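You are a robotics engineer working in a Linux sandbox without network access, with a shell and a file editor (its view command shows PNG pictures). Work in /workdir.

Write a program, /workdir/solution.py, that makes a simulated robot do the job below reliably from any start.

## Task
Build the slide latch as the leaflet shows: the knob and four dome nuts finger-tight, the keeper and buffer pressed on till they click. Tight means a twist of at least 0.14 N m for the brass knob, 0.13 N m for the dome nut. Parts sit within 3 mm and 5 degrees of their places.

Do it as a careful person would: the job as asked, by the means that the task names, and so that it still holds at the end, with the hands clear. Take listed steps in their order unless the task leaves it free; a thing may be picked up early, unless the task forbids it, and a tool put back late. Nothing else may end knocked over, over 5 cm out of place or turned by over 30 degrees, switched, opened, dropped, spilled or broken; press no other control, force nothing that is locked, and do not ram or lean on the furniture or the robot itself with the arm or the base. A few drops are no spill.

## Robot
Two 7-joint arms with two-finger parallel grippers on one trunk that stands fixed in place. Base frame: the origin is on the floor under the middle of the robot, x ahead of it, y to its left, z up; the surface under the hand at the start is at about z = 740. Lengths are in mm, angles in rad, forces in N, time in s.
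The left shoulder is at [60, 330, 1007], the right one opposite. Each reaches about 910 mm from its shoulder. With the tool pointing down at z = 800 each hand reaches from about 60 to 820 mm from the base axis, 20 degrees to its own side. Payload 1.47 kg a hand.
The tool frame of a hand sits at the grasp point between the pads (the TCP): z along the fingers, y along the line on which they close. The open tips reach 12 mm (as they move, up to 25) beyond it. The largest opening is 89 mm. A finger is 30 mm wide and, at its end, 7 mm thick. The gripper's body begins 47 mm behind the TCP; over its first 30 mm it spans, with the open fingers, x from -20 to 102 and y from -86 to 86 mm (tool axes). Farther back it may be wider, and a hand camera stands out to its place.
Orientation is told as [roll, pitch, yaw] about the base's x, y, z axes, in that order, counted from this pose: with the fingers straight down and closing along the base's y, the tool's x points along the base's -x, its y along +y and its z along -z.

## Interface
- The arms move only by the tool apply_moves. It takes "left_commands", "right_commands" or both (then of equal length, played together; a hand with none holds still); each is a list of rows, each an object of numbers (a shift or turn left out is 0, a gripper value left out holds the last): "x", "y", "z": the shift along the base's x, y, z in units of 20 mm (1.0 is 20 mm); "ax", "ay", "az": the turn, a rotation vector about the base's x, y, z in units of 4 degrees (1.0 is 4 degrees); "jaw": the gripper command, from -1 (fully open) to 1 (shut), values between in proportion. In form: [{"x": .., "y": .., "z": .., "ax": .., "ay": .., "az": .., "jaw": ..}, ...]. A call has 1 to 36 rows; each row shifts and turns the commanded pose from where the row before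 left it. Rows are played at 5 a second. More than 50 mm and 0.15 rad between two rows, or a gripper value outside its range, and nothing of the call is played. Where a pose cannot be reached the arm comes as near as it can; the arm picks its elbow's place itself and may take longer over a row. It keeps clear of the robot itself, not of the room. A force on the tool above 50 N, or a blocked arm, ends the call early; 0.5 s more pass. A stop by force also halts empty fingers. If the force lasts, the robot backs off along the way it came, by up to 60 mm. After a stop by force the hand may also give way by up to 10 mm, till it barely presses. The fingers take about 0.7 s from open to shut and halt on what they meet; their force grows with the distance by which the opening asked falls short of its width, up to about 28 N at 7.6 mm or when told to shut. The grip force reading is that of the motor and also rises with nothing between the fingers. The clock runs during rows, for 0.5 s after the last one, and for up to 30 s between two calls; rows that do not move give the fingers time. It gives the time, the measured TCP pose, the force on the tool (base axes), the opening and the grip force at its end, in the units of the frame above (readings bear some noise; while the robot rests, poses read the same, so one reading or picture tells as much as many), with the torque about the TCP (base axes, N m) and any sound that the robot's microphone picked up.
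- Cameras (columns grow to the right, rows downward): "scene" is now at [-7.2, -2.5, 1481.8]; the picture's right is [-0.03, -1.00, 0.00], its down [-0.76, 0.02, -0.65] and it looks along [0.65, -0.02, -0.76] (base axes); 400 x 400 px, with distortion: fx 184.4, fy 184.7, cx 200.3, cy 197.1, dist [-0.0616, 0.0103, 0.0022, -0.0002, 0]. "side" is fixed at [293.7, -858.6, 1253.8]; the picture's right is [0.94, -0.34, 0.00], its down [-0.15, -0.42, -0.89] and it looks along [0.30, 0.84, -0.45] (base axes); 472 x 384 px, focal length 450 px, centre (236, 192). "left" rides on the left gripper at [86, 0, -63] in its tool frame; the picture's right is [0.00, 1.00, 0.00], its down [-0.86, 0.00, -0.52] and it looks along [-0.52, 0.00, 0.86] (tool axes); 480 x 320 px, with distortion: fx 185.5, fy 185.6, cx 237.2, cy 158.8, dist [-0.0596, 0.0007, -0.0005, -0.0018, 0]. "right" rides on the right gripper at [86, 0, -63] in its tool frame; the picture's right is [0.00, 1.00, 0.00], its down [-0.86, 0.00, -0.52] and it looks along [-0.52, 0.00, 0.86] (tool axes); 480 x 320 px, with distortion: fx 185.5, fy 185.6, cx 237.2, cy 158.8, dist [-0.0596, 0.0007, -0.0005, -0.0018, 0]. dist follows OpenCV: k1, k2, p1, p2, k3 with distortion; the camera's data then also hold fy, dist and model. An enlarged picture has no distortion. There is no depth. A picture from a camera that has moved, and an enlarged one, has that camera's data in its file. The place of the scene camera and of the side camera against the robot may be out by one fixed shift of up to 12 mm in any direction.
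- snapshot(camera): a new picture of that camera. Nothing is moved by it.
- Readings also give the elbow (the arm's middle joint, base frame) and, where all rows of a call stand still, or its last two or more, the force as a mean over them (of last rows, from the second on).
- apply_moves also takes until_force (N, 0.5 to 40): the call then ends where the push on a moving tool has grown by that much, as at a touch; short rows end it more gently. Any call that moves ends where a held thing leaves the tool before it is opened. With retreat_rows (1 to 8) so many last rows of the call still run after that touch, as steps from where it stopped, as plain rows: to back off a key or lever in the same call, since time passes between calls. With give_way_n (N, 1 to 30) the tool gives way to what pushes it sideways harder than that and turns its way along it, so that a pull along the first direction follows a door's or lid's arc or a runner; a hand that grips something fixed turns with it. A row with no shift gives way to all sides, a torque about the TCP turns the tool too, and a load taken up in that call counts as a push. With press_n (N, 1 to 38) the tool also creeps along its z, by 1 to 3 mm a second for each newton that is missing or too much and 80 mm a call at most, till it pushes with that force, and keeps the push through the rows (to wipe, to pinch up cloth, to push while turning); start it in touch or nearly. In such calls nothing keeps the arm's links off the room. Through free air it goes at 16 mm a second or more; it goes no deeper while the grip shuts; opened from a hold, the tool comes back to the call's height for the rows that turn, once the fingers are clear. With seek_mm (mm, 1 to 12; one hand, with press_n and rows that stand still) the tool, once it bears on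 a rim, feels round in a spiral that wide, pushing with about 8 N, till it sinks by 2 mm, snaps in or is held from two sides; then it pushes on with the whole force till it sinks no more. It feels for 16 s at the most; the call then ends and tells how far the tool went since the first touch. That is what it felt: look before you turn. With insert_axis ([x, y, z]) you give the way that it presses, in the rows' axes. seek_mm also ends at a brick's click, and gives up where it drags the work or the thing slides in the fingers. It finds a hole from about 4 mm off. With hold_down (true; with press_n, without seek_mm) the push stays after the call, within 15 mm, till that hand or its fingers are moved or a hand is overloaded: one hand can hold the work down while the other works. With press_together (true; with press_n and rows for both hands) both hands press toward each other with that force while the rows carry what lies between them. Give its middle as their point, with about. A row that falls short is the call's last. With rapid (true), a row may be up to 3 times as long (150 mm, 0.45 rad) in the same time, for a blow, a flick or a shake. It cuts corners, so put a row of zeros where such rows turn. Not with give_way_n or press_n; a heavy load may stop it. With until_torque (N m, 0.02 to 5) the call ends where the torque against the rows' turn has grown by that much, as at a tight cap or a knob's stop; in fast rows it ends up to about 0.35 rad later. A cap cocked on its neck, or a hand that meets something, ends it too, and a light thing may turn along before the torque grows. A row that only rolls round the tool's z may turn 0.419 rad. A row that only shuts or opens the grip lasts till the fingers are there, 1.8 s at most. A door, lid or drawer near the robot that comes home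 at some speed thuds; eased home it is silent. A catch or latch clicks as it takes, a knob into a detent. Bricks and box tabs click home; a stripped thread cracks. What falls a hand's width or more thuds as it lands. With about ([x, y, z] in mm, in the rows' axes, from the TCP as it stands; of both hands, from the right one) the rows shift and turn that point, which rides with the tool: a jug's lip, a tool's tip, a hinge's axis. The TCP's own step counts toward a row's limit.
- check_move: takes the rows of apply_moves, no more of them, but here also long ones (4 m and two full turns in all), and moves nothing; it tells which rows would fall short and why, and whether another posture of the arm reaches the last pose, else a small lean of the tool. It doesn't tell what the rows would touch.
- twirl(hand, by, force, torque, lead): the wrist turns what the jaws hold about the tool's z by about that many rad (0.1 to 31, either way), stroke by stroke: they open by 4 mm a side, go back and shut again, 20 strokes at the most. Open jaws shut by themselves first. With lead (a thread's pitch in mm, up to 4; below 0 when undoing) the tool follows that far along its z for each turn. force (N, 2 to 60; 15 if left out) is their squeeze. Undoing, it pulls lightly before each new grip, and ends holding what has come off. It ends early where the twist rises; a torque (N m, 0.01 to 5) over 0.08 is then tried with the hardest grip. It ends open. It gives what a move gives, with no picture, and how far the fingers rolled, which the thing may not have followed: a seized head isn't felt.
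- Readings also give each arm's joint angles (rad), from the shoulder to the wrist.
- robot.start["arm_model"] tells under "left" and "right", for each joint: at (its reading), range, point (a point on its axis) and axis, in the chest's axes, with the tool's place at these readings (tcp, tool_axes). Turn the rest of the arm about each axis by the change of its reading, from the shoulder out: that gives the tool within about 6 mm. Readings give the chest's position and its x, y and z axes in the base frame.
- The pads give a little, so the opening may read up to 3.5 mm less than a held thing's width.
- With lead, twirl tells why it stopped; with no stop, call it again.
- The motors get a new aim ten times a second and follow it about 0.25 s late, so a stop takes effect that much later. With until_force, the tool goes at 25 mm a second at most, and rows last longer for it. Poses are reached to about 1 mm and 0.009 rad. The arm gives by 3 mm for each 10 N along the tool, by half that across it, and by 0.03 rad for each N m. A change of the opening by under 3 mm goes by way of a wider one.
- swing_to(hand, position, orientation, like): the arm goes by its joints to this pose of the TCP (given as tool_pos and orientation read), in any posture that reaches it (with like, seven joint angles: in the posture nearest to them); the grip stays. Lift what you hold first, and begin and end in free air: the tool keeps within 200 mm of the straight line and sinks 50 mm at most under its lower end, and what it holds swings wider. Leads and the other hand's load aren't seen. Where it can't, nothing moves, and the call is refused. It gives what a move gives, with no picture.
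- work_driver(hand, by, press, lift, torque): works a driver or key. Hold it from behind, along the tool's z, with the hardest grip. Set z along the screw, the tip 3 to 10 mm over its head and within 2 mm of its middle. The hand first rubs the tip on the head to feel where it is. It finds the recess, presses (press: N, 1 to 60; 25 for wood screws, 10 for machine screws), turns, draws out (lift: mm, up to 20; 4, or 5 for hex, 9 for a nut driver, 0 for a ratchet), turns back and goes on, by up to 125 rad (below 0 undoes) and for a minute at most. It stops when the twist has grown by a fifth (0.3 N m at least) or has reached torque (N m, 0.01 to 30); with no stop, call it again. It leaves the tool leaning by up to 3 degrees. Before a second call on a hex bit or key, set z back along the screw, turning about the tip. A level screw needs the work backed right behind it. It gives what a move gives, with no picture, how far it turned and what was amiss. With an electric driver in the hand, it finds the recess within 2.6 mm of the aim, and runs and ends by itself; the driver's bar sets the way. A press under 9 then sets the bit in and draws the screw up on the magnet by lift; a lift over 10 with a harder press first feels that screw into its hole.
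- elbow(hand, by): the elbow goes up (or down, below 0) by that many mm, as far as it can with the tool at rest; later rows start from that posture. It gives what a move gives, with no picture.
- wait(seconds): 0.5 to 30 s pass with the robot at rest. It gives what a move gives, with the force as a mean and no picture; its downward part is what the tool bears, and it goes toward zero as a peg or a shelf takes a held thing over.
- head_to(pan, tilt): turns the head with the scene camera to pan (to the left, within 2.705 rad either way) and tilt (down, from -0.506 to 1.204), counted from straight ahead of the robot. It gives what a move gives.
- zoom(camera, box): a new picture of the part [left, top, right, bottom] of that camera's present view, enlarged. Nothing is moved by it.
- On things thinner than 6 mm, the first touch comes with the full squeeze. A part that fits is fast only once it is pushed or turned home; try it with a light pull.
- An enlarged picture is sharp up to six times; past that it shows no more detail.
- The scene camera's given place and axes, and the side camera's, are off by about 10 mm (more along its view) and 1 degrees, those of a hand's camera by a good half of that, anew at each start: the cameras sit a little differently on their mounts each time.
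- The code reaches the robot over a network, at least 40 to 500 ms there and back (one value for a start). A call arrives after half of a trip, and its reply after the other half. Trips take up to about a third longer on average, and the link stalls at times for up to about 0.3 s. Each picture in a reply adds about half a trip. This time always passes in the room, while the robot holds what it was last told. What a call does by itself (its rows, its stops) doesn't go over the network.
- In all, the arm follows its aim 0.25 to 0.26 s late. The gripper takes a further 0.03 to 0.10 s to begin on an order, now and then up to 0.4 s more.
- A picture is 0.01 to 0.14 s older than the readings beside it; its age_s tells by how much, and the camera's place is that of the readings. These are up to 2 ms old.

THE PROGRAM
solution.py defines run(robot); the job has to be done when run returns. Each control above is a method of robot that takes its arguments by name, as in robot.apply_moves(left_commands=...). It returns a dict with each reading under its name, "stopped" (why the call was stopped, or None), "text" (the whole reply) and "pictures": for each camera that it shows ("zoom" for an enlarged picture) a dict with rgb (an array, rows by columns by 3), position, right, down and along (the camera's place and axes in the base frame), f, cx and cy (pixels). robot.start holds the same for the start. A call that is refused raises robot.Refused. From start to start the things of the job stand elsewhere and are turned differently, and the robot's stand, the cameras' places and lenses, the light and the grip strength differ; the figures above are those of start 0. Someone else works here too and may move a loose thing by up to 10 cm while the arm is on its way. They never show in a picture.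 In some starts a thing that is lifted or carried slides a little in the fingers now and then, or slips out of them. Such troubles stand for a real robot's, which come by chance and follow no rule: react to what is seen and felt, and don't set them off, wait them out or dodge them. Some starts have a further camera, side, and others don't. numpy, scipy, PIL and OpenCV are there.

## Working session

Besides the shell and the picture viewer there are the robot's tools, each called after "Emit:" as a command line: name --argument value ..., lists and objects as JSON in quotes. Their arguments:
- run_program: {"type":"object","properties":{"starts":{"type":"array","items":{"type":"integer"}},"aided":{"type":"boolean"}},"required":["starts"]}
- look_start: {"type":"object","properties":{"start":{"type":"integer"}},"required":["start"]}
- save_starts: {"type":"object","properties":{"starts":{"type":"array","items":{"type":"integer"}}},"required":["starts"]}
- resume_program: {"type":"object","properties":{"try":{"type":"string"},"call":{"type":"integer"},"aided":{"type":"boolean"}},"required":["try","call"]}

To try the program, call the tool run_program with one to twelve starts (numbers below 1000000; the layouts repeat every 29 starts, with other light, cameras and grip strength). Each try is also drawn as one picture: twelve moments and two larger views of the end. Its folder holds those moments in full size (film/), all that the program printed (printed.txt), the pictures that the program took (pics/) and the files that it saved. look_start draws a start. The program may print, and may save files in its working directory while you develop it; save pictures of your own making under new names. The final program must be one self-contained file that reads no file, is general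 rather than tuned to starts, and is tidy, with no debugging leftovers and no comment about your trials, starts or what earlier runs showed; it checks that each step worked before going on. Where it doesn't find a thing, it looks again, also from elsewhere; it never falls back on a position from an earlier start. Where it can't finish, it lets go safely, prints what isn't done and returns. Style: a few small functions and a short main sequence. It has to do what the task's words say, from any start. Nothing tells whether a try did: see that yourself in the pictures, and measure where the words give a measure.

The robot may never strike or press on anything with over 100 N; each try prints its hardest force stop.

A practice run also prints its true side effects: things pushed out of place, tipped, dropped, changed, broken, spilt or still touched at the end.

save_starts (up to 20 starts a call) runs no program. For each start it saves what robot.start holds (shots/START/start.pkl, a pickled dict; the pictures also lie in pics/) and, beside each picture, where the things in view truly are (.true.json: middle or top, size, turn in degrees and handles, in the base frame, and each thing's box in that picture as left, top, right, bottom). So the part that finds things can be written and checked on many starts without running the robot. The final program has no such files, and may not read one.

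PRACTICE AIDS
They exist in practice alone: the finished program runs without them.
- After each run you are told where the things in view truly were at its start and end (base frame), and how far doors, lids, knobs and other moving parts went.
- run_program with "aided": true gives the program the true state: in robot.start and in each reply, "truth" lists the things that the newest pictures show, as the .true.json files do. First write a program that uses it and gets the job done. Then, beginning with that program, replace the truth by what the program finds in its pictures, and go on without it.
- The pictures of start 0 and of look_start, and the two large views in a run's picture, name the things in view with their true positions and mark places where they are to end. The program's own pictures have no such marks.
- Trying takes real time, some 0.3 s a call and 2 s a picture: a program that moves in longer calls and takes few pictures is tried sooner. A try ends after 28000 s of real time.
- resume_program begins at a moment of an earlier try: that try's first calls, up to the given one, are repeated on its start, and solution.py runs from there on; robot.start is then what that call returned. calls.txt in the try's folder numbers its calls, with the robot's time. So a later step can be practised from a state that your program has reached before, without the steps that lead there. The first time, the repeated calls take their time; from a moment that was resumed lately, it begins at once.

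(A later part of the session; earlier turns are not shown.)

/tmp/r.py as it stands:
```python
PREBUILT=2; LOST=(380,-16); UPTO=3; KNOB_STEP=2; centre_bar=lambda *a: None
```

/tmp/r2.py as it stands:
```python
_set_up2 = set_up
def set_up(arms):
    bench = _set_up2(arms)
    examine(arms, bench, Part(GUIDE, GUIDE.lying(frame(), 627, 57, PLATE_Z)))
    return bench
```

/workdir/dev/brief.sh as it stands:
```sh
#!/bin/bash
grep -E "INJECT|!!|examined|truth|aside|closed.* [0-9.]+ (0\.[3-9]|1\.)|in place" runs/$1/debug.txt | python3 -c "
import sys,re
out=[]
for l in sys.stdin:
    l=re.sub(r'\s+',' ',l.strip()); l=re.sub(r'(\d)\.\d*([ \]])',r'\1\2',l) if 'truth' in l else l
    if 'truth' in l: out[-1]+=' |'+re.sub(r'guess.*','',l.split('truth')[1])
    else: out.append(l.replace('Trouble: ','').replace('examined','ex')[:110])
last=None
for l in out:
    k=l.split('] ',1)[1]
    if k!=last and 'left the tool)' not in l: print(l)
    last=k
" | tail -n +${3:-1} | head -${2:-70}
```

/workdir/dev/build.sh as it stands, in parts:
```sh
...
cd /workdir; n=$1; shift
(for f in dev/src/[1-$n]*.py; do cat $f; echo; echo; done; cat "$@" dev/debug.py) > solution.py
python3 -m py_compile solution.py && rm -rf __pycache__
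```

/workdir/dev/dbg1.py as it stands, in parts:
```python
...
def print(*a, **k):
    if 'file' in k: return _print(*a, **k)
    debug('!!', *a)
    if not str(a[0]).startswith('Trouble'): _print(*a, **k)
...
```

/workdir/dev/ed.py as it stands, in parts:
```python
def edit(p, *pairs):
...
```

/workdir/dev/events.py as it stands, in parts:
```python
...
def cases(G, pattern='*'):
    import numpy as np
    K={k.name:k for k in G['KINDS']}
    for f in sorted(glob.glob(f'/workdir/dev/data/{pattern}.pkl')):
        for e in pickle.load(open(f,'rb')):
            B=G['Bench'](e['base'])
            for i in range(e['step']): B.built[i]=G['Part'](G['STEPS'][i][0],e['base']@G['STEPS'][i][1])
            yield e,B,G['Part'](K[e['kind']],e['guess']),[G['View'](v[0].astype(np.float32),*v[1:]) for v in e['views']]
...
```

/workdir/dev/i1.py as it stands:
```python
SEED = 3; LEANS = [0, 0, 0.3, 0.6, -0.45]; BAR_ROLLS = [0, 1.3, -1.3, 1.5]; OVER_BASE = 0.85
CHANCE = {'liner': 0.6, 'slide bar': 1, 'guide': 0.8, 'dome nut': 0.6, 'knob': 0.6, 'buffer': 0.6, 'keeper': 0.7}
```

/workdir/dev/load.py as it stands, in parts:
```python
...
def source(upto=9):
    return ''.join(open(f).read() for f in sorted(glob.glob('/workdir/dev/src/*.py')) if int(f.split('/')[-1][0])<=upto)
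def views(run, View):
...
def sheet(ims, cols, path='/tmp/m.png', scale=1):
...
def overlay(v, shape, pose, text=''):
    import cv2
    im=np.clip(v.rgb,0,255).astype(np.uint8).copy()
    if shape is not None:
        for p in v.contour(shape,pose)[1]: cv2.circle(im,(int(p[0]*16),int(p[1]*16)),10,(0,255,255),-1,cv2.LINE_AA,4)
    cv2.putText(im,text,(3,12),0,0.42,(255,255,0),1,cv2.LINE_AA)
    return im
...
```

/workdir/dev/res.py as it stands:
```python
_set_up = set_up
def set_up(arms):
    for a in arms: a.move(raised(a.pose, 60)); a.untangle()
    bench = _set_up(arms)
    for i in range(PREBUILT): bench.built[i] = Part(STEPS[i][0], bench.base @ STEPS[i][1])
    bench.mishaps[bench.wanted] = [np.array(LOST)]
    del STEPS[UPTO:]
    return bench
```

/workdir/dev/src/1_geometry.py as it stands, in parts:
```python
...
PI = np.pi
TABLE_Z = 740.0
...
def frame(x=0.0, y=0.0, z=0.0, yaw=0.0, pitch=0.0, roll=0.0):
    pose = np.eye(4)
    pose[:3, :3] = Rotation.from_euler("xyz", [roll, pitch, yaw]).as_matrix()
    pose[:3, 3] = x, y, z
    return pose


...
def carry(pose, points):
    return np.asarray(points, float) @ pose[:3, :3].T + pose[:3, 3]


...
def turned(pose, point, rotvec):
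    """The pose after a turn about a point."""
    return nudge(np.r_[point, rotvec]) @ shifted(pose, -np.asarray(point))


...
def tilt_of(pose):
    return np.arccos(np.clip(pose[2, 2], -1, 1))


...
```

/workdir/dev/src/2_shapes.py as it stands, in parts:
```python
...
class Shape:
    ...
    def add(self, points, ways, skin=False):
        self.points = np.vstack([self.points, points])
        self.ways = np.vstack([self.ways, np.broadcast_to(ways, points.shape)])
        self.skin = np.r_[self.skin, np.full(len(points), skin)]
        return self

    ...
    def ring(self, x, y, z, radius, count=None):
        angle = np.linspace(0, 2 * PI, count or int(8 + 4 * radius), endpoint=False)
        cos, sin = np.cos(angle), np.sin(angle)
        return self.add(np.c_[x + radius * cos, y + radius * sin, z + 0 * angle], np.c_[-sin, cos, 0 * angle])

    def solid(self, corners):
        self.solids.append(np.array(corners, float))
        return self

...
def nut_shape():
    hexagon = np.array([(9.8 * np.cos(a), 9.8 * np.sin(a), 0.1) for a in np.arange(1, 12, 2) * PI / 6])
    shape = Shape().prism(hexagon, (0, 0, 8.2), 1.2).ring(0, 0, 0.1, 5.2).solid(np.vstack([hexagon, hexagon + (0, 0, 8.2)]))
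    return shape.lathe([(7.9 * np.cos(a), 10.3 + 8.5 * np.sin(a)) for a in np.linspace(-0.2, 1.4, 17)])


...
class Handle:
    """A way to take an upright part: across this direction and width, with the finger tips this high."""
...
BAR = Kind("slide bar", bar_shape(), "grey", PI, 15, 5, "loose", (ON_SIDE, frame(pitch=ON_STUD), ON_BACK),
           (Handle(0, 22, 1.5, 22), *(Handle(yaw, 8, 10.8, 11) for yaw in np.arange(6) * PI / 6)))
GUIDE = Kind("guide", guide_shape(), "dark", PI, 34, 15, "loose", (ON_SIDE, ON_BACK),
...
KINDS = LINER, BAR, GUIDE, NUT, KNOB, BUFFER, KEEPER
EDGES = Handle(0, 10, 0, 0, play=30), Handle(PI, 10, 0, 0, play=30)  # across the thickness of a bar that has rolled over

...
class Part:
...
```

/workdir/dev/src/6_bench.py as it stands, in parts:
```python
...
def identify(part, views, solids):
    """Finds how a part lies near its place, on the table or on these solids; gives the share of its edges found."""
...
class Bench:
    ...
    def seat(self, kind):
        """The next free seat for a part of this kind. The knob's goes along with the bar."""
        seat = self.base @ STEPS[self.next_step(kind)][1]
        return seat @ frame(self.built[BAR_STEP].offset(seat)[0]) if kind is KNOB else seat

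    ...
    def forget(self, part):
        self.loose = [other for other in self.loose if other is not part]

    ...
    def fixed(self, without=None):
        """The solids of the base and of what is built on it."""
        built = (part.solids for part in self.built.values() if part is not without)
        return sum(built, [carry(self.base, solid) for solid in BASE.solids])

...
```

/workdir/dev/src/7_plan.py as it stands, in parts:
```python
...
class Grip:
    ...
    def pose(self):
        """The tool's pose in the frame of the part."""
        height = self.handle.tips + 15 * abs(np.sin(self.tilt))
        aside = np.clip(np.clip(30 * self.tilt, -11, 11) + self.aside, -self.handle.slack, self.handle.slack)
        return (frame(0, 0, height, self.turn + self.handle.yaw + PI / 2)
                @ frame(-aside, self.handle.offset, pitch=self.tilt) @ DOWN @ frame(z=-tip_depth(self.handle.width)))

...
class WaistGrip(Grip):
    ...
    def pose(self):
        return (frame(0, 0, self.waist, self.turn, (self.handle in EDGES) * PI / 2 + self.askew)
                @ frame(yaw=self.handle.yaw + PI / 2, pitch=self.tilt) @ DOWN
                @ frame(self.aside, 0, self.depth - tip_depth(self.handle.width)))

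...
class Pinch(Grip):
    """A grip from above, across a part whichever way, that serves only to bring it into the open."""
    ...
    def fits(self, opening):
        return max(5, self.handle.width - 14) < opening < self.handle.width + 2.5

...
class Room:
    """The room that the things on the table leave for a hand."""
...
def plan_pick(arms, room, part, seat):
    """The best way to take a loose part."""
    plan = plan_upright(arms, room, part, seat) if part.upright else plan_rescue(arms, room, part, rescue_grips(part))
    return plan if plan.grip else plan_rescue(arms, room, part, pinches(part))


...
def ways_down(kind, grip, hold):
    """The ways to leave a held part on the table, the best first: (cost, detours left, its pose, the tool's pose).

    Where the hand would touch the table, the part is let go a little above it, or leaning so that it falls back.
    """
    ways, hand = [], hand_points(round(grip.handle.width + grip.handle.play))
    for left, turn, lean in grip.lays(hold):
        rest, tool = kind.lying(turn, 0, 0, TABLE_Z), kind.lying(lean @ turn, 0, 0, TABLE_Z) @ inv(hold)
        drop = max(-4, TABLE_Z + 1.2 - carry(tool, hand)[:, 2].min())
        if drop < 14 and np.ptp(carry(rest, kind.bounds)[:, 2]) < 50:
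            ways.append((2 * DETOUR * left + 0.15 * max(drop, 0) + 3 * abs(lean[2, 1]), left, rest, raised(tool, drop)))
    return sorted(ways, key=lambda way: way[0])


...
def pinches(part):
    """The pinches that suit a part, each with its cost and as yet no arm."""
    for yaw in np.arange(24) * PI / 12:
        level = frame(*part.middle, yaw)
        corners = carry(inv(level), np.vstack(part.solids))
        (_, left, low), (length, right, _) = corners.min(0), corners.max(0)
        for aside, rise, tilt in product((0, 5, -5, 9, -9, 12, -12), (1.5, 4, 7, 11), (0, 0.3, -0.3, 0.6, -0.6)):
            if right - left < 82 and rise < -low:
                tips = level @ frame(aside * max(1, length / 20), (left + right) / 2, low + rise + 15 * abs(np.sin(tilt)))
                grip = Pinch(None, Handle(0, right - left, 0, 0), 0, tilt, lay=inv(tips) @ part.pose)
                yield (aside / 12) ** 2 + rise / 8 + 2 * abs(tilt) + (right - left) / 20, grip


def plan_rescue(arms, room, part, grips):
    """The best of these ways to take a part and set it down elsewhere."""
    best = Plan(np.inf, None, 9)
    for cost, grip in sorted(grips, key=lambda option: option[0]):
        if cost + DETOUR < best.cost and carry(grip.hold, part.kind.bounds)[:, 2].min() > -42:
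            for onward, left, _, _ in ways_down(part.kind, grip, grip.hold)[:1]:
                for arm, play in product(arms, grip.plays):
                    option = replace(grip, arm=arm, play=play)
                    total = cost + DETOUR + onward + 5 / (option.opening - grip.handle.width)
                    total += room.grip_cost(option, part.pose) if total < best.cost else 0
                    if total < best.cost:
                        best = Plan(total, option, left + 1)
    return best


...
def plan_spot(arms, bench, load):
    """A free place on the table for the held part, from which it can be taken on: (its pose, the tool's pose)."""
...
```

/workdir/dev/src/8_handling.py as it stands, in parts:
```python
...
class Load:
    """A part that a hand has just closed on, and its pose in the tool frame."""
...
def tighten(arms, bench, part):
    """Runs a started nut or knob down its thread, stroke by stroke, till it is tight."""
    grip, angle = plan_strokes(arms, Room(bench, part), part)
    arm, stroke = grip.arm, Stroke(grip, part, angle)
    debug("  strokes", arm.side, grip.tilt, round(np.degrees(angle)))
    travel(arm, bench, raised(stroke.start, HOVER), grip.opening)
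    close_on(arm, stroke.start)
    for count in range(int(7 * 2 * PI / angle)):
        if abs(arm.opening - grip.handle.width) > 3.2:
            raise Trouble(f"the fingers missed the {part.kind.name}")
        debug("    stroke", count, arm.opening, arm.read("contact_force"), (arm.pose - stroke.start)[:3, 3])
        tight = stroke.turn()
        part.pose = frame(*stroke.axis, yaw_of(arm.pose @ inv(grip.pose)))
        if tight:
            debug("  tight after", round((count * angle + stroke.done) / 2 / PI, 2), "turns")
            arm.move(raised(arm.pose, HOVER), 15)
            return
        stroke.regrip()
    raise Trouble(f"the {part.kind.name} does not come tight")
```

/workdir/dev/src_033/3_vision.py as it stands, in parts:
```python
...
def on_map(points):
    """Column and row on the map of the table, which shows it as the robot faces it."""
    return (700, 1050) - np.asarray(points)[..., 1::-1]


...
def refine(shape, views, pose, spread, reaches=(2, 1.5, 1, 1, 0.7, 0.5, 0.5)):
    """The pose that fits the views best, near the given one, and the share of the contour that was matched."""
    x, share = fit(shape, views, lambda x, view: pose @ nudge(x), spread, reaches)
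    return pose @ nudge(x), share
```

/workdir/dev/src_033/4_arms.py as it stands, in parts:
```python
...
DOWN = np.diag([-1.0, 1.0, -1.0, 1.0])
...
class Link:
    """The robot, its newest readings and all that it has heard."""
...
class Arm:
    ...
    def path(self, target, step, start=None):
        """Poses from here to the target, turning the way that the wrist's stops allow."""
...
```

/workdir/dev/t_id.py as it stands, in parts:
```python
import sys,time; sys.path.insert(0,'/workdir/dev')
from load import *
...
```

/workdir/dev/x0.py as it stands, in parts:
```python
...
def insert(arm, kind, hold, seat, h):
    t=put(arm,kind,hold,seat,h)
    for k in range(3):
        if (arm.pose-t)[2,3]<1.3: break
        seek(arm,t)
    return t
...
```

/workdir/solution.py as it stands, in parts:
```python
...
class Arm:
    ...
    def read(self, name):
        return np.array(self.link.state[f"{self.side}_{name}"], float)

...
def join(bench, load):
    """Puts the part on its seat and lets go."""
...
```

```bash
cd /workdir; cat > /tmp/e.py <<'EOF'
import sys; sys.path.insert(0,'/workdir/dev')
from ed import edit
edit('2_shapes.py', ('Handle(0, 10, 0, 0, play=30), Handle(PI, 10, 0, 0, play=30)','Handle(0, 10, 0, 0, play=18), Handle(PI, 10, 0, 0, play=18)'))
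edit('7_plan.py',
 ('''        drop = max(-4, TABLE_Z + 1.2 - carry(tool, hand)[:, 2].min())
        if drop < 14 and np.ptp(carry(rest, kind.bounds)[:, 2]) < 50:
''','''        drop = max(-4, TABLE_Z + 1.2 + 4 * abs(tool[2, 1]) - carry(tool, hand)[:, 2].min())
        on_end = kind.size > 50 and abs(rest[2, 1]) > 0.9
        if drop < 14 and not on_end:
'''),
 (('    for yaw in np.arange(24) * PI / 12:','                grip = Pinch('),'''    for yaw, aside in product(np.arange(24) * PI / 12, (0, 5, -5, 9, -9, 12, -12)):
        level = frame(*part.middle, yaw)
        points = carry(inv(level) @ part.pose, part.kind.shape.points)
        (_, left, _), (length, right, _) = points.min(0), points.max(0)
        along = aside * max(1, length / 20)
        heights = points[np.abs(points[:, 0] - along) < 15, 2]
        for rise, tilt in product((1.5, 4, 7, 11, 16, 22), (0, 0.3, -0.3, 0.6, -0.6)):
            if right - left < 82 and rise < np.ptp(heights) / 2:
                tips = level @ frame(along, (left + right) / 2, heights.min() + rise + 15 * abs(np.sin(tilt)))
'''))
EOF
python3 /tmp/e.py; python3 dev/events.py 034_start119 >/dev/null; cat > /tmp/dbg.py <<'EOF'
def debug(*a): print(*a)
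EOF
(timeout 280 python3 dev/t_id.py 034_119/237+293 0 /tmp/dbg.py | cut -c1-120) & 
cat > /tmp/t.py <<'EOF'
import sys,time; sys.path.insert(0,'/workdir/dev')
from load import *
exec(source(9))
from events import cases
def debug(*a): pass
class Fake: start={"left_width":0,"right_width":0}
arms=Link(Fake()).arms
for e,B,part,views in cases(globals(),'034_start121'):
    if e['n']!=388: continue
    identify(part,views,B.fixed()); B.add(part); B.table[on_map([820,0])[1]:on_map([300,0])[1],150:1250]=True
    t=time.time(); p=plan_pick(arms,Room(B,part),part,B.seat(part.kind)); g=p.grip
    print(type(g).__name__, p.cost, g and (g.arm.side,g.handle,g.tilt,g.play,(part.pose@g.pose)[:3,3]), time.time()-t)
    B.forget(part); L=Load(part,g); place,tl=plan_spot(arms,B,L); print(place,tl, time.time()-t)
EOF
timeout 280 python3 /tmp/t.py; wait
```

```text
    ? rest 1.37 0.78 [376.04 -19.78 751.14] 92
    ? rest 1.31 0.66 [376.01 -19.6  750.15] 94
    ? rest 1.28 0.73 [380.37 -16.72 749.99] 91
    ? rest 1.25 0.67 [379.53 -15.97 749.96] 91
    ? rest 1.25 0.67 [379.53 -15.97 749.96] 91
    ? rest 1.2 0.7 [381.   -16.06 750.68] 85
034_start119 237 slide bar 0.78 BAD [376. -20. 751.] 92 (380.0, -16.0, 751.0) 90 18s
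    ? rest 1.35 0.64 [375.51 -18.85 749.86] 93
    ? rest 1.33 0.63 [375.55 -18.8  749.76] 94
    ? rest 1.25 0.57 [379.77 -15.05 749.68] 86
    ? rest 1.24 0.6 [379.84 -15.04 749.7 ] 86
    ? rest 1.22 0.57 [379.77 -15.06 749.68] 86
    ? rest 1.21 0.57 [379.16 -15.24 749.55] 91
034_start119 293 slide bar 0.64 BAD [376. -19. 750.] 93 (380.0, -16.0, 751.0) 90 18s
Pinch 21.212162518699717 ('left', Handle(yaw=0, width=np.float64(50.529779899475514), tips=0, slack=0, offset=0.0, play=10.0), 0, 18, array([617.76,  59.68, 797.68])) 0.9020428657531738
[[  0.39  -0.34   0.85 415.77]
 [  0.71   0.7   -0.04 -14.49]
 [ -0.58   0.62   0.52 771.74]
 [  0.     0.     0.     1.  ]] [[  0.71  -0.71   0.   412.83]
 [ -0.71  -0.71  -0.    -2.62]
 [  0.    -0.    -1.   793.81]
 [  0.     0.     0.     1.  ]] 24.60236167907715
```

```bash
cd /workdir; cat > /tmp/t.py <<'EOF'
import sys,time; sys.path.insert(0,'/workdir/dev')
from load import *
exec(source(9))
from events import cases
def debug(*a): pass
for e,B,part,views in cases(globals(),'034_start119'):
    if e['n']!=237: continue
    identify(part,views,B.fixed()); wrong=part.pose
    right=wrong@turned(frame(),(0,0,5),(0,PI,0))
    right,s=refine(BAR.shape,views,right,(2,2,2,.1,.1,.1)); print(s,Part(BAR,right).middle,np.degrees(tilt_of(right)))
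    pickle.dump((wrong,right),open('/tmp/wr.pkl','wb'))
    sheet([overlay(v,BAR.shape,p) for p in (wrong,right) for v in views],3,scale=0.95)
EOF
python3 /tmp/t.py
```

```text
0.7274084 [380.19 -15.62 751.53] 86.78098883567014
```

View /tmp/m.png

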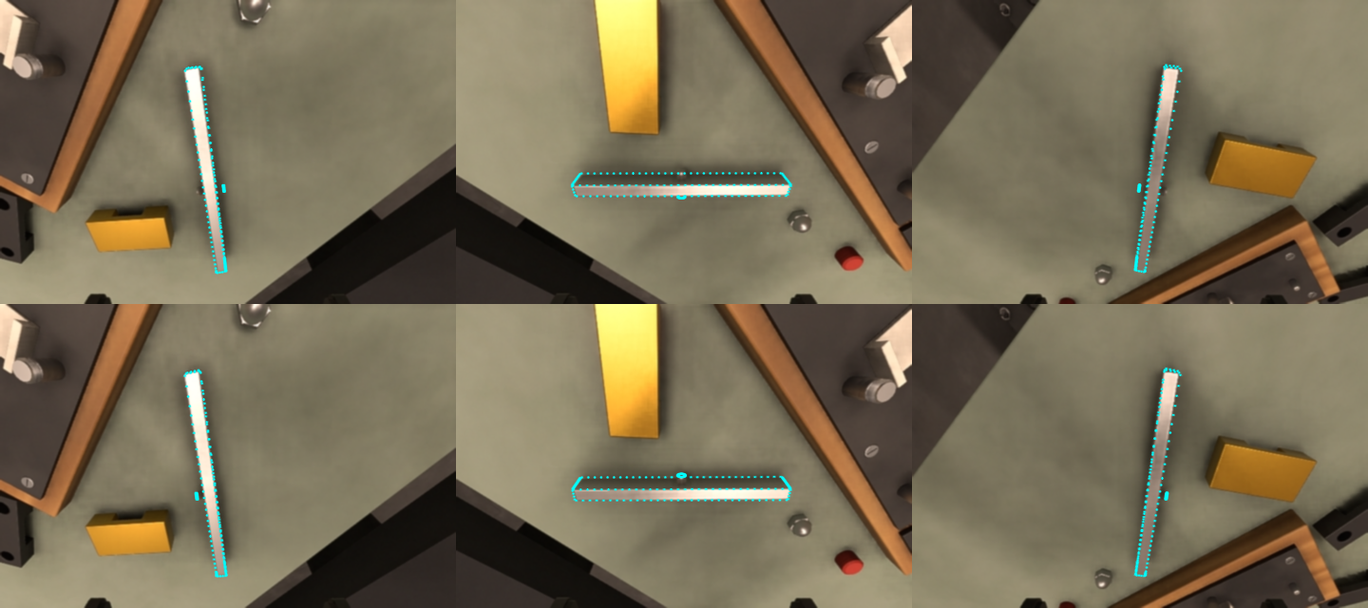

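```bash
cd /workdir; cat > /tmp/e.py <<'EOF'
import sys; sys.path.insert(0,'/workdir/dev')
from ed import edit
edit('7_plan.py',
 ('return max(5, self.handle.width - 14) < opening < self.handle.width + 2.5','return 3.5 < opening < self.handle.width + 2.5'),
 (('        (_, left, _), (length, right, _)','def plan_rescue('),'''        along = aside * max(1, points[:, 0].max() / 20)
        between = points[np.abs(points[:, 0] - along) < 17]
        (_, left, low), (_, right, top) = between.min(0), between.max(0)
        for rise, tilt in product((1.5, 4, 7, 11, 16, 22), (0, 0.3, -0.3, 0.6, -0.6)):
            if right - left < 82 and rise < (top - low) / 2:
                tips = level @ frame(along, (left + right) / 2, low + rise + 15 * abs(np.sin(tilt)))
                grip = Pinch(None, Handle(0, right - left, 0, 0), 0, tilt, lay=inv(tips) @ part.pose)
                yield (aside / 12) ** 2 + rise / 8 + 2 * abs(tilt) + np.ptp(points[:, 1]) / 20, grip


'''))
EOF
python3 /tmp/e.py; echo 'PREBUILT=3; LOST=(610,60); UPTO=5; KNOB_STEP=2; centre_bar=lambda *a: None' > /tmp/r.py; dev/build.sh 9 dev/dbg1.py /tmp/r.py dev/res.py /tmp/r2.py
```

```text
(no output)
```

Emit:
resume_program --try "034_start121" --call 316 --aided true

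```text
start 121: the program ran to its end; ended at 1205 s after 235 calls; force stops 0; side effects: none; picture: runs/039_start121/film.png
truly, at the start (base frame, mm): nylon liner middle [665.0, 147.0, 748.0], turned 18.0 degrees; bolt guide middle [359.0, 270.0, 751.0], turned 65.0 degrees; nylon liner middle [489.0, 216.0, 748.0], turned -114.0 degrees; bolt guide middle [685.0, 255.0, 751.0], turned -150.0 degrees; slide bar middle [486.0, -62.0, 748.0], turned 84.0 degrees; brass knob middle [417.0, -217.0, 760.0], turned 34.0 degrees; dome nut middle [617.0, -251.0, 749.0], turned 19.0 degrees; dome nut middle [382.0, -325.0, 749.0], turned -96.0 degrees; dome nut middle [368.0, -277.0, 749.0], turned 123.0 degrees; dome nut middle [681.0, -160.0, 749.0], turned 137.0 degrees; brass keeper middle [357.0, -59.0, 751.0], turned 63.0 degrees; rubber buffer middle [711.0, 27.0, 749.0], turned 177.0 degrees; cracked wheel middle [495.0, 380.0, 751.0], turned -90.0 degrees
truly, at the end (base frame, mm): nylon liner middle [575.0, 15.0, 780.0], turned 90.0 degrees; bolt guide middle [576.0, 14.0, 786.0], turned 90.0 degrees; nylon liner middle [575.0, -75.0, 780.0], turned 90.0 degrees; bolt guide middle [575.0, -75.0, 786.0], turned -90.0 degrees; slide bar middle [575.0, -30.0, 785.0], turned 90.0 degrees; brass knob middle [417.0, -217.0, 760.0], turned 34.0 degrees; dome nut middle [617.0, -251.0, 749.0], turned 19.0 degrees; dome nut middle [382.0, -325.0, 749.0], turned -96.0 degrees; dome nut middle [368.0, -277.0, 749.0], turned 123.0 degrees; dome nut middle [681.0, -160.0, 749.0], turned 137.0 degrees; brass keeper middle [357.0, -59.0, 751.0], turned 63.0 degrees; rubber buffer middle [711.0, 27.0, 749.0], turned 177.0 degrees; combination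 spanner middle [410.0, 545.0, 757.0], turned -90.0 degrees; spanner rest middle [410.0, 545.0, 747.0], turned -90.0 degrees; cheek plate middle [570.0, 523.0, 818.0], turned -90.0 degrees; cracked wheel middle [495.0, 380.0, 751.0], turned -90.0 degrees
RESULT ok worst 1.5 t 1205.3
calls 235 pictures 54 real s 617
```

```bash
cd /workdir; dev/brief.sh 039_start121 30; grep closed runs/039_start121/debug.txt
```

```text
[70] ex guide 0.79 [632.33 68.6 777.52] tilt 60 | [633.0, 68.0, 778] tilt 59 yaw -44 
[85] ex guide 0.75 [632.88 68.61 777.31] tilt 59 | [633.0, 68.0, 778] tilt 59 yaw -44 
[94] aside [415.77 -17.03] drop -4.0 tilt 59 59 hand 0.0
[113] ex guide 0.85 [423.27 -5.33 751.88] tilt 90 | [423.0, -5.0, 752] tilt 90 yaw -28 
[123] ex guide 0.41 [607.34 65.24 760.26] tilt 2 | [423.0, -5.0, 752] tilt 90 yaw -28 
[128] in place slide bar 0.9 [0.33 0.18 0. ]
[138] ex guide 0.93 [359.43 270.01 750.24] tilt 0 | [359.0, 270.0, 751] tilt 0 yaw 65 
[177] ex guide 0.87 [423.32 -5.22 751.77] tilt 90 | [423.0, -5.0, 752] tilt 90 yaw -28 
[184] closed 80.1 80 1.4 0.17 WaistGrip
[184] aside [444.99 -34.99] drop 3.0 tilt 0 14 hand 1.15
[202] ex guide 0.93 [443.65 -36.88 750.75] tilt 1 | [444.0, -37.0, 751] tilt 0 yaw -135 
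[235] !! RESULT ok worst 1.5 t 1205.3
[235] !! calls 235 pictures 54 real s 617
[92]   closed 31.9 33.0 0 0.0 Pinch
[148]   closed 23.5 24 0 0.0 Grip
[184]   closed 80.1 80 1.4 0.17 WaistGrip
[216]   closed 24.2 24 0 0.0 Grip
```

```bash
cd /workdir; rm -rf dev/src_039; cp -r dev/src dev/src_039; cat > dev/final.py <<'EOF'
import glob, re
text = '\n\n\n'.join(open(f).read().strip('\n') for f in sorted(glob.glob('/workdir/dev/src/*.py'))) + '\n'
text = ''.join(l for l in text.splitlines(True) if 'debug(' not in l)
text = re.sub(r'\n{4,}', '\n\n\n', text)
open('/workdir/solution.py', 'w').write(text)
compile(text, 'solution.py', 'exec')
for n, l in enumerate(text.splitlines(), 1):
    if len(l) > 120: print('long', n, len(l), l.strip()[:70])
import ast
tree = ast.parse(text)
loads = [n.id for n in ast.walk(tree) if isinstance(n, ast.Name) and isinstance(n.ctx, ast.Load)]
attrs = [n.attr for n in ast.walk(tree) if isinstance(n, ast.Attribute) and isinstance(n.ctx, ast.Load)]
for node in ast.walk(tree):
    if isinstance(node, (ast.FunctionDef, ast.ClassDef)) and node.name not in loads + attrs and not node.name.startswith('__'):
        print('unused def', node.name)
    if isinstance(node, (ast.Import, ast.ImportFrom)):
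        for a in node.names:
            if (a.asname or a.name) not in loads: print('unused import', a.name)
    if isinstance(node, ast.FunctionDef):
        names = [n for n in ast.walk(node) if isinstance(n, ast.Name)]
        used = {n.id for n in names if isinstance(n.ctx, ast.Load)}
        for v in {n.id for n in names if isinstance(n.ctx, ast.Store)} | {a.arg for a in node.args.args}:
            if v not in used and v not in ('_', 'self'): print('unused var', node.name, v)
        if node.end_lineno - node.lineno > 22: print('big', node.name, node.end_lineno - node.lineno)
for node in tree.body:
    if isinstance(node, ast.Assign):
        for n in ast.walk(node.targets[0]):
            if isinstance(n, ast.Name) and n.id not in loads: print('unused const', n.id)
for n in ast.walk(tree):
    if isinstance(n, ast.Attribute) and isinstance(n.ctx, ast.Store) and n.attr not in attrs: print('unused attr', n.attr)
print(len(text.splitlines()), 'lines')
EOF
python3 dev/final.py; grep -nE "open\(|pickle|truth|print\(" solution.py
```

```text
long 207 124 shape = Shape().prism(hexagon, (0, 0, 8.2), 1.2).ring(0, 0, 0.1, 5.2).
long 322 121 EDGES = Handle(0, 10, 0, 0, play=18), Handle(PI, 10, 0, 0, play=18)  #
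big fit 24
big calibrate 23
unused var tighten count
big advance 23
unused def run
unused var lays hold
1930 lines
1902:            print(f"Trouble: {trouble}.")
1930:        print(f"Stopped, since {trouble}. Not fitted: {', '.join(STEPS[step][0].name for step in todo) or 'nothing'}.")
```

```bash
cd /workdir; cat > /tmp/e.py <<'EOF'
import sys; sys.path.insert(0,'/workdir/dev')
from ed import edit
edit('2_shapes.py',
 ('''.ring(0, 0, 0.1, 5.2).solid(np.vstack([hexagon, hexagon + (0, 0, 8.2)]))
''','''.ring(0, 0, 0.1, 5.2)
    shape.solid(np.vstack([hexagon, hexagon + (0, 0, 8.2)]))
'''),
 ('# across the thickness of a bar that has rolled over','# across the thickness of a rolled-over bar'))
edit('8_handling.py',
 ('for count in range(int(7','for _ in range(int(7'),
 ('debug("    stroke", count,','debug("    stroke", _,'),
 ('round((count * angle','round((_ * angle'))
EOF
python3 /tmp/e.py; python3 dev/final.py
```

```text
big fit 24
big calibrate 23
big advance 23
unused def run
unused var lays hold
1931 lines
```

Emit:
run_program --starts '[123,124]'

```text
start 123: the program ran to its end; ended at 2181 s after 1105 calls; force stops 0; side effects: none; picture: runs/040_start123/film.png
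truly, at the start (base frame, mm): nylon liner middle [832.0, 167.0, 748.0], turned -57.0 degrees; bolt guide middle [724.0, 111.0, 751.0], turned 57.0 degrees; nylon liner middle [641.0, 16.0, 748.0], turned -76.0 degrees; bolt guide middle [615.0, 93.0, 751.0], turned 152.0 degrees; slide bar middle [814.0, -107.0, 748.0], turned 103.0 degrees; brass knob middle [641.0, -146.0, 760.0], turned 44.0 degrees; dome nut middle [594.0, -339.0, 749.0], turned -156.0 degrees; dome nut middle [598.0, -67.0, 749.0], turned -158.0 degrees; dome nut middle [526.0, -180.0, 749.0], turned -43.0 degrees; dome nut middle [551.0, -92.0, 749.0], turned -98.0 degrees; brass keeper middle [747.0, -336.0, 751.0], turned 112.0 degrees; rubber buffer middle [562.0, -247.0, 749.0], turned 86.0 degrees; cracked wheel middle [645.0, 280.0, 751.0], turned -90.0 degrees; combination spanner middle [560.0, 445.0, 757.0], turned -90.0 degrees; axle nut middle [720.0, 391.0, 826.0], turned -90.0 degrees; spanner rest middle [560.0, 445.0, 747.0], turned -90.0 degrees
truly, at the end (base frame, mm): nylon liner middle [725.0, -175.0, 780.0], turned -91.0 degrees; bolt guide middle [725.0, -175.0, 786.0], turned -90.0 degrees; nylon liner middle [726.0, -85.0, 780.0], turned 89.0 degrees; bolt guide middle [726.0, -84.0, 786.0], turned 90.0 degrees; slide bar middle [725.0, -131.0, 785.0], turned 89.0 degrees; brass knob middle [725.0, -131.0, 807.0], turned 117.0 degrees; dome nut middle [753.0, -175.0, 806.0], turned -17.0 degrees; dome nut middle [697.0, -175.0, 806.0], turned -18.0 degrees; dome nut middle [753.0, -85.0, 806.0], turned 104.0 degrees; dome nut middle [697.0, -85.0, 806.0], turned -18.0 degrees; brass keeper middle [725.0, -238.0, 786.0], turned -90.0 degrees; rubber buffer middle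 [725.0, -14.0, 784.0], turned 116.0 degrees; combination spanner middle [560.0, 445.0, 757.0], turned -90.0 degrees; spanner rest middle [560.0, 445.0, 747.0], turned -90.0 degrees; scrap tray middle [570.0, 670.0, 754.0], turned -90.0 degrees; axle nut middle [720.0, 455.0, 826.0], turned -90.0 degrees
Trouble: the liner sits askew in the fingers.
Trouble: the fingers missed the slide bar.
Trouble: the fingers missed the slide bar.
Trouble: the right hand did not get where it should (stopped in row 10 (right hand): the held thing left the tool; the commanded pose is now the measured one).
Trouble: the right hand did not get where it should (stopped in row 7 (right hand): the held thing left the tool; the commanded pose is now the measured one).
Trouble: the right hand did not get where it should (stopped in row 11 (right hand): the held thing left the tool; the commanded pose is now the measured one).

start 124: the program ran to its end; ended at 1262 s after 661 calls; force stops 0; side effects: none; picture: runs/040_start124/film.png
truly, at the start (base frame, mm): nylon liner middle [514.0, 166.0, 748.0], turned 0.0 degrees; bolt guide middle [680.0, -159.0, 751.0], turned -20.0 degrees; nylon liner middle [362.0, 234.0, 748.0], turned -174.0 degrees; bolt guide middle [676.0, 172.0, 751.0], turned 101.0 degrees; slide bar middle [491.0, -16.0, 748.0], turned 68.0 degrees; brass knob middle [602.0, -310.0, 760.0], turned -109.0 degrees; dome nut middle [398.0, -141.0, 749.0], turned 148.0 degrees; dome nut middle [380.0, -296.0, 749.0], turned 91.0 degrees; dome nut middle [336.0, 28.0, 749.0], turned -163.0 degrees; dome nut middle [444.0, -203.0, 749.0], turned -81.0 degrees; brass keeper middle [516.0, -334.0, 751.0], turned -7.0 degrees; rubber buffer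 middle [349.0, -51.0, 749.0], turned -109.0 degrees; cracked wheel middle [495.0, 280.0, 751.0], turned -90.0 degrees; axle nut middle [570.0, 391.0, 826.0], turned -90.0 degrees; cheek plate middle [570.0, 423.0, 818.0], turned -90.0 degrees; axle nut middle [570.0, 455.0, 826.0], turned -90.0 degrees
truly, at the end (base frame, mm): nylon liner middle [575.0, -175.0, 780.0], turned -91.0 degrees; bolt guide middle [575.0, -85.0, 786.0], turned -91.0 degrees; nylon liner middle [575.0, -85.0, 780.0], turned -90.0 degrees; bolt guide middle [575.0, -175.0, 786.0], turned 89.0 degrees; slide bar middle [575.0, -130.0, 785.0], turned 90.0 degrees; brass knob middle [575.0, -130.0, 807.0], turned -122.0 degrees; dome nut middle [547.0, -85.0, 806.0], turned -138.0 degrees; dome nut middle [603.0, -85.0, 806.0], turned -135.0 degrees; dome nut middle [603.0, -175.0, 806.0], turned -78.0 degrees; dome nut middle [547.0, -175.0, 806.0], turned 102.0 degrees; brass keeper middle [575.0, -238.0, 786.0], turned -90.0 degrees; rubber buffer middle [575.0, -14.0, 784.0], turned -81.0 degrees; combination spanner middle [410.0, 445.0, 757.0], turned -90.0 degrees; spanner rest middle [410.0, 445.0, 747.0], turned -90.0 degrees; axle nut middle [570.0, 455.0, 826.0], turned -90.0 degrees; cheek plate middle [570.0, 423.0, 818.0], turned -90.0 degrees
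Trouble: the dome nut is not where it was.
```

```bash
cd /workdir; sed -n '/STEP 2/,/STEP 3/p' runs/033_start94/debug.txt | grep -vE "\? rest" | cut -c1-150 | head -16; python3 - <<'EOF'
import sys; sys.path.insert(0,'/workdir/dev')
from load import *
exec(source(9))
s,log=pickle.load(open('/workdir/runs/033_start94/log.pkl','rb'))
bar=frame(816,-107,740,np.radians(103+90))
for i in list(range(152,158))+list(range(181,186)):
    n,kw,r=log[i]
    if n!='apply_moves': continue
    side='left' if 'left_commands' in kw else 'right'
    P=frame(*r[side+'_tool_pos'],*r[side+'_orientation'][::-1])@DOWN
    print(i+1,side,kw.get('until_force'),r[side+'_tool_pos'],r[side+'_width'],r[side+'_contact_force'],'stud top in tool',carry(inv(P)@bar,(0,0,16.3)),'foot',carry(inv(P)@bar,(0,0,10)),(r['stopped'] or '')[:40])
EOF
ls runs/040_start123 runs/040_start123/pics | head -12; sed -n 1,3p runs/040_start123/calls.txt | cut -c1-200
```

```text
[142] STEP 2 slide bar round 1 t 232.2
[146]   changes []
[150]   spot slide bar right [ 813.89 -107.22] 0.87 [0.11 0.07] -0.0 tilt 0.36 cost 5.2
[153]   spot slide bar right [ 813.68 -107.14] 0.86 [-0.21  0.08] -0.0 tilt 0.36 cost 5.2
[157]   closed 0.1 8 0.36 0.36 Grip
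[157] !! Trouble: the fingers missed the slide bar.
[157] STEP 2 slide bar round 2 t 256.0
[166]   changes []
[175]   examined slide bar 0.88 [ 815.07 -107.16  748.51] tilt 2
[175]     truth [816.0, -107.0, 748.0] tilt 0 yaw 103.0 guess [ 815. -107.  748.] 120s
[179]   spot slide bar right [ 815.5  -107.05] 0.89 [0.65 0.19] -0.0 tilt 0.48 cost 5.5
[182]   spot slide bar right [ 815.54 -106.96] 0.88 [0.04 0.08] -0.0 tilt 0.48 cost 5.5
[185]   closed 7.5 8 0.48 0.48 Grip
[185]   aside [540.   194.98] drop -4.0 tilt 0 0 hand 0.48
[189] STEP 2 slide bar round 3 t 344.1
[193]   changes []
154 right 5 [818.2, -106.5, 781.7] 26.2 [0.1, -0.3, -0.1] stud top in tool [-11.01   0.19  23.  ] foot [-13.22   0.24  28.9 ] 
155 right None [814.8, -107.0, 778.8] 26.2 [0.2, 0.4, 0.8] stud top in tool [-6.81  0.27 21.48] foot [-9.02  0.27 27.37] 
156 right None [815.2, -106.8, 780.6] 26.2 [-0.1, -0.3, 0.5] stud top in tool [-7.85  0.42 23.01] foot [-10.06   0.43  28.91] 
157 right None [815.7, -106.9, 783.6] 0.1 [-2.6, 0.0, 4.7] stud top in tool [-9.39  0.17 25.64] foot [-11.62   0.17  31.53] 
158 right None [815.8, -106.9, 783.6] 0.1 [-0.9, -0.4, 3.2] stud top in tool [-9.46  0.17 25.61] foot [-11.68   0.17  31.51] 
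183 right 5 [815.8, -109.1, 782.3] 25.6 [-1.1, 0.1, 0.3] stud top in tool [-10.62  -1.42  23.78] foot [-13.53  -1.42  29.37] 
184 right None [814.9, -106.9, 779.5] 25.6 [-1.1, -0.7, 0.1] stud top in tool [-10.05   0.81  20.92] foot [-12.96   0.81  26.51] 
185 right None [814.8, -107.1, 779.4] 7.5 [-0.3, -0.4, 0.7] stud top in tool [-9.82  0.73 20.93] foot [-12.73   0.73  26.52] 
186 right None [542.0, 197.9, 792.1] 7.5 [0.4, 0.1, -2.4] stud top in tool [223.94 307.   157.87] foot [221.04 306.97 163.47] 
runs/040_start123:
calls.txt
film
film.png
pics
printed.txt
solution.py

runs/040_start123/pics:
000_left.json
000_left.png
000_right.json
1 5.2 s apply_moves
2 7.0 s apply_moves
3 8.1 s wait
```

```bash
cd /workdir; python3 - <<'EOF'
import sys; sys.path.insert(0,'/workdir/dev')
from ed import edit
edit('2_shapes.py', ('Handle(yaw, 8, 10.8, 11)','Handle(yaw, 8, 9.7, 11)'))
EOF
sed -i 's/SEED = 3/SEED = 4/; s/BAR_ROLLS = \[0, 1.3, -1.3, 1.5\]/BAR_ROLLS = [0, 0, 0, 1.3]/' dev/i1.py; cat dev/i1.py; dev/build.sh 9 dev/dbg1.py dev/i1.py dev/inject.py
```

```text
SEED = 4; LEANS = [0, 0, 0.3, 0.6, -0.45]; BAR_ROLLS = [0, 0, 0, 1.3]; OVER_BASE = 0.85
CHANCE = {'liner': 0.6, 'slide bar': 1, 'guide': 0.8, 'dome nut': 0.6, 'knob': 0.6, 'buffer': 0.6, 'keeper': 0.7}
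```

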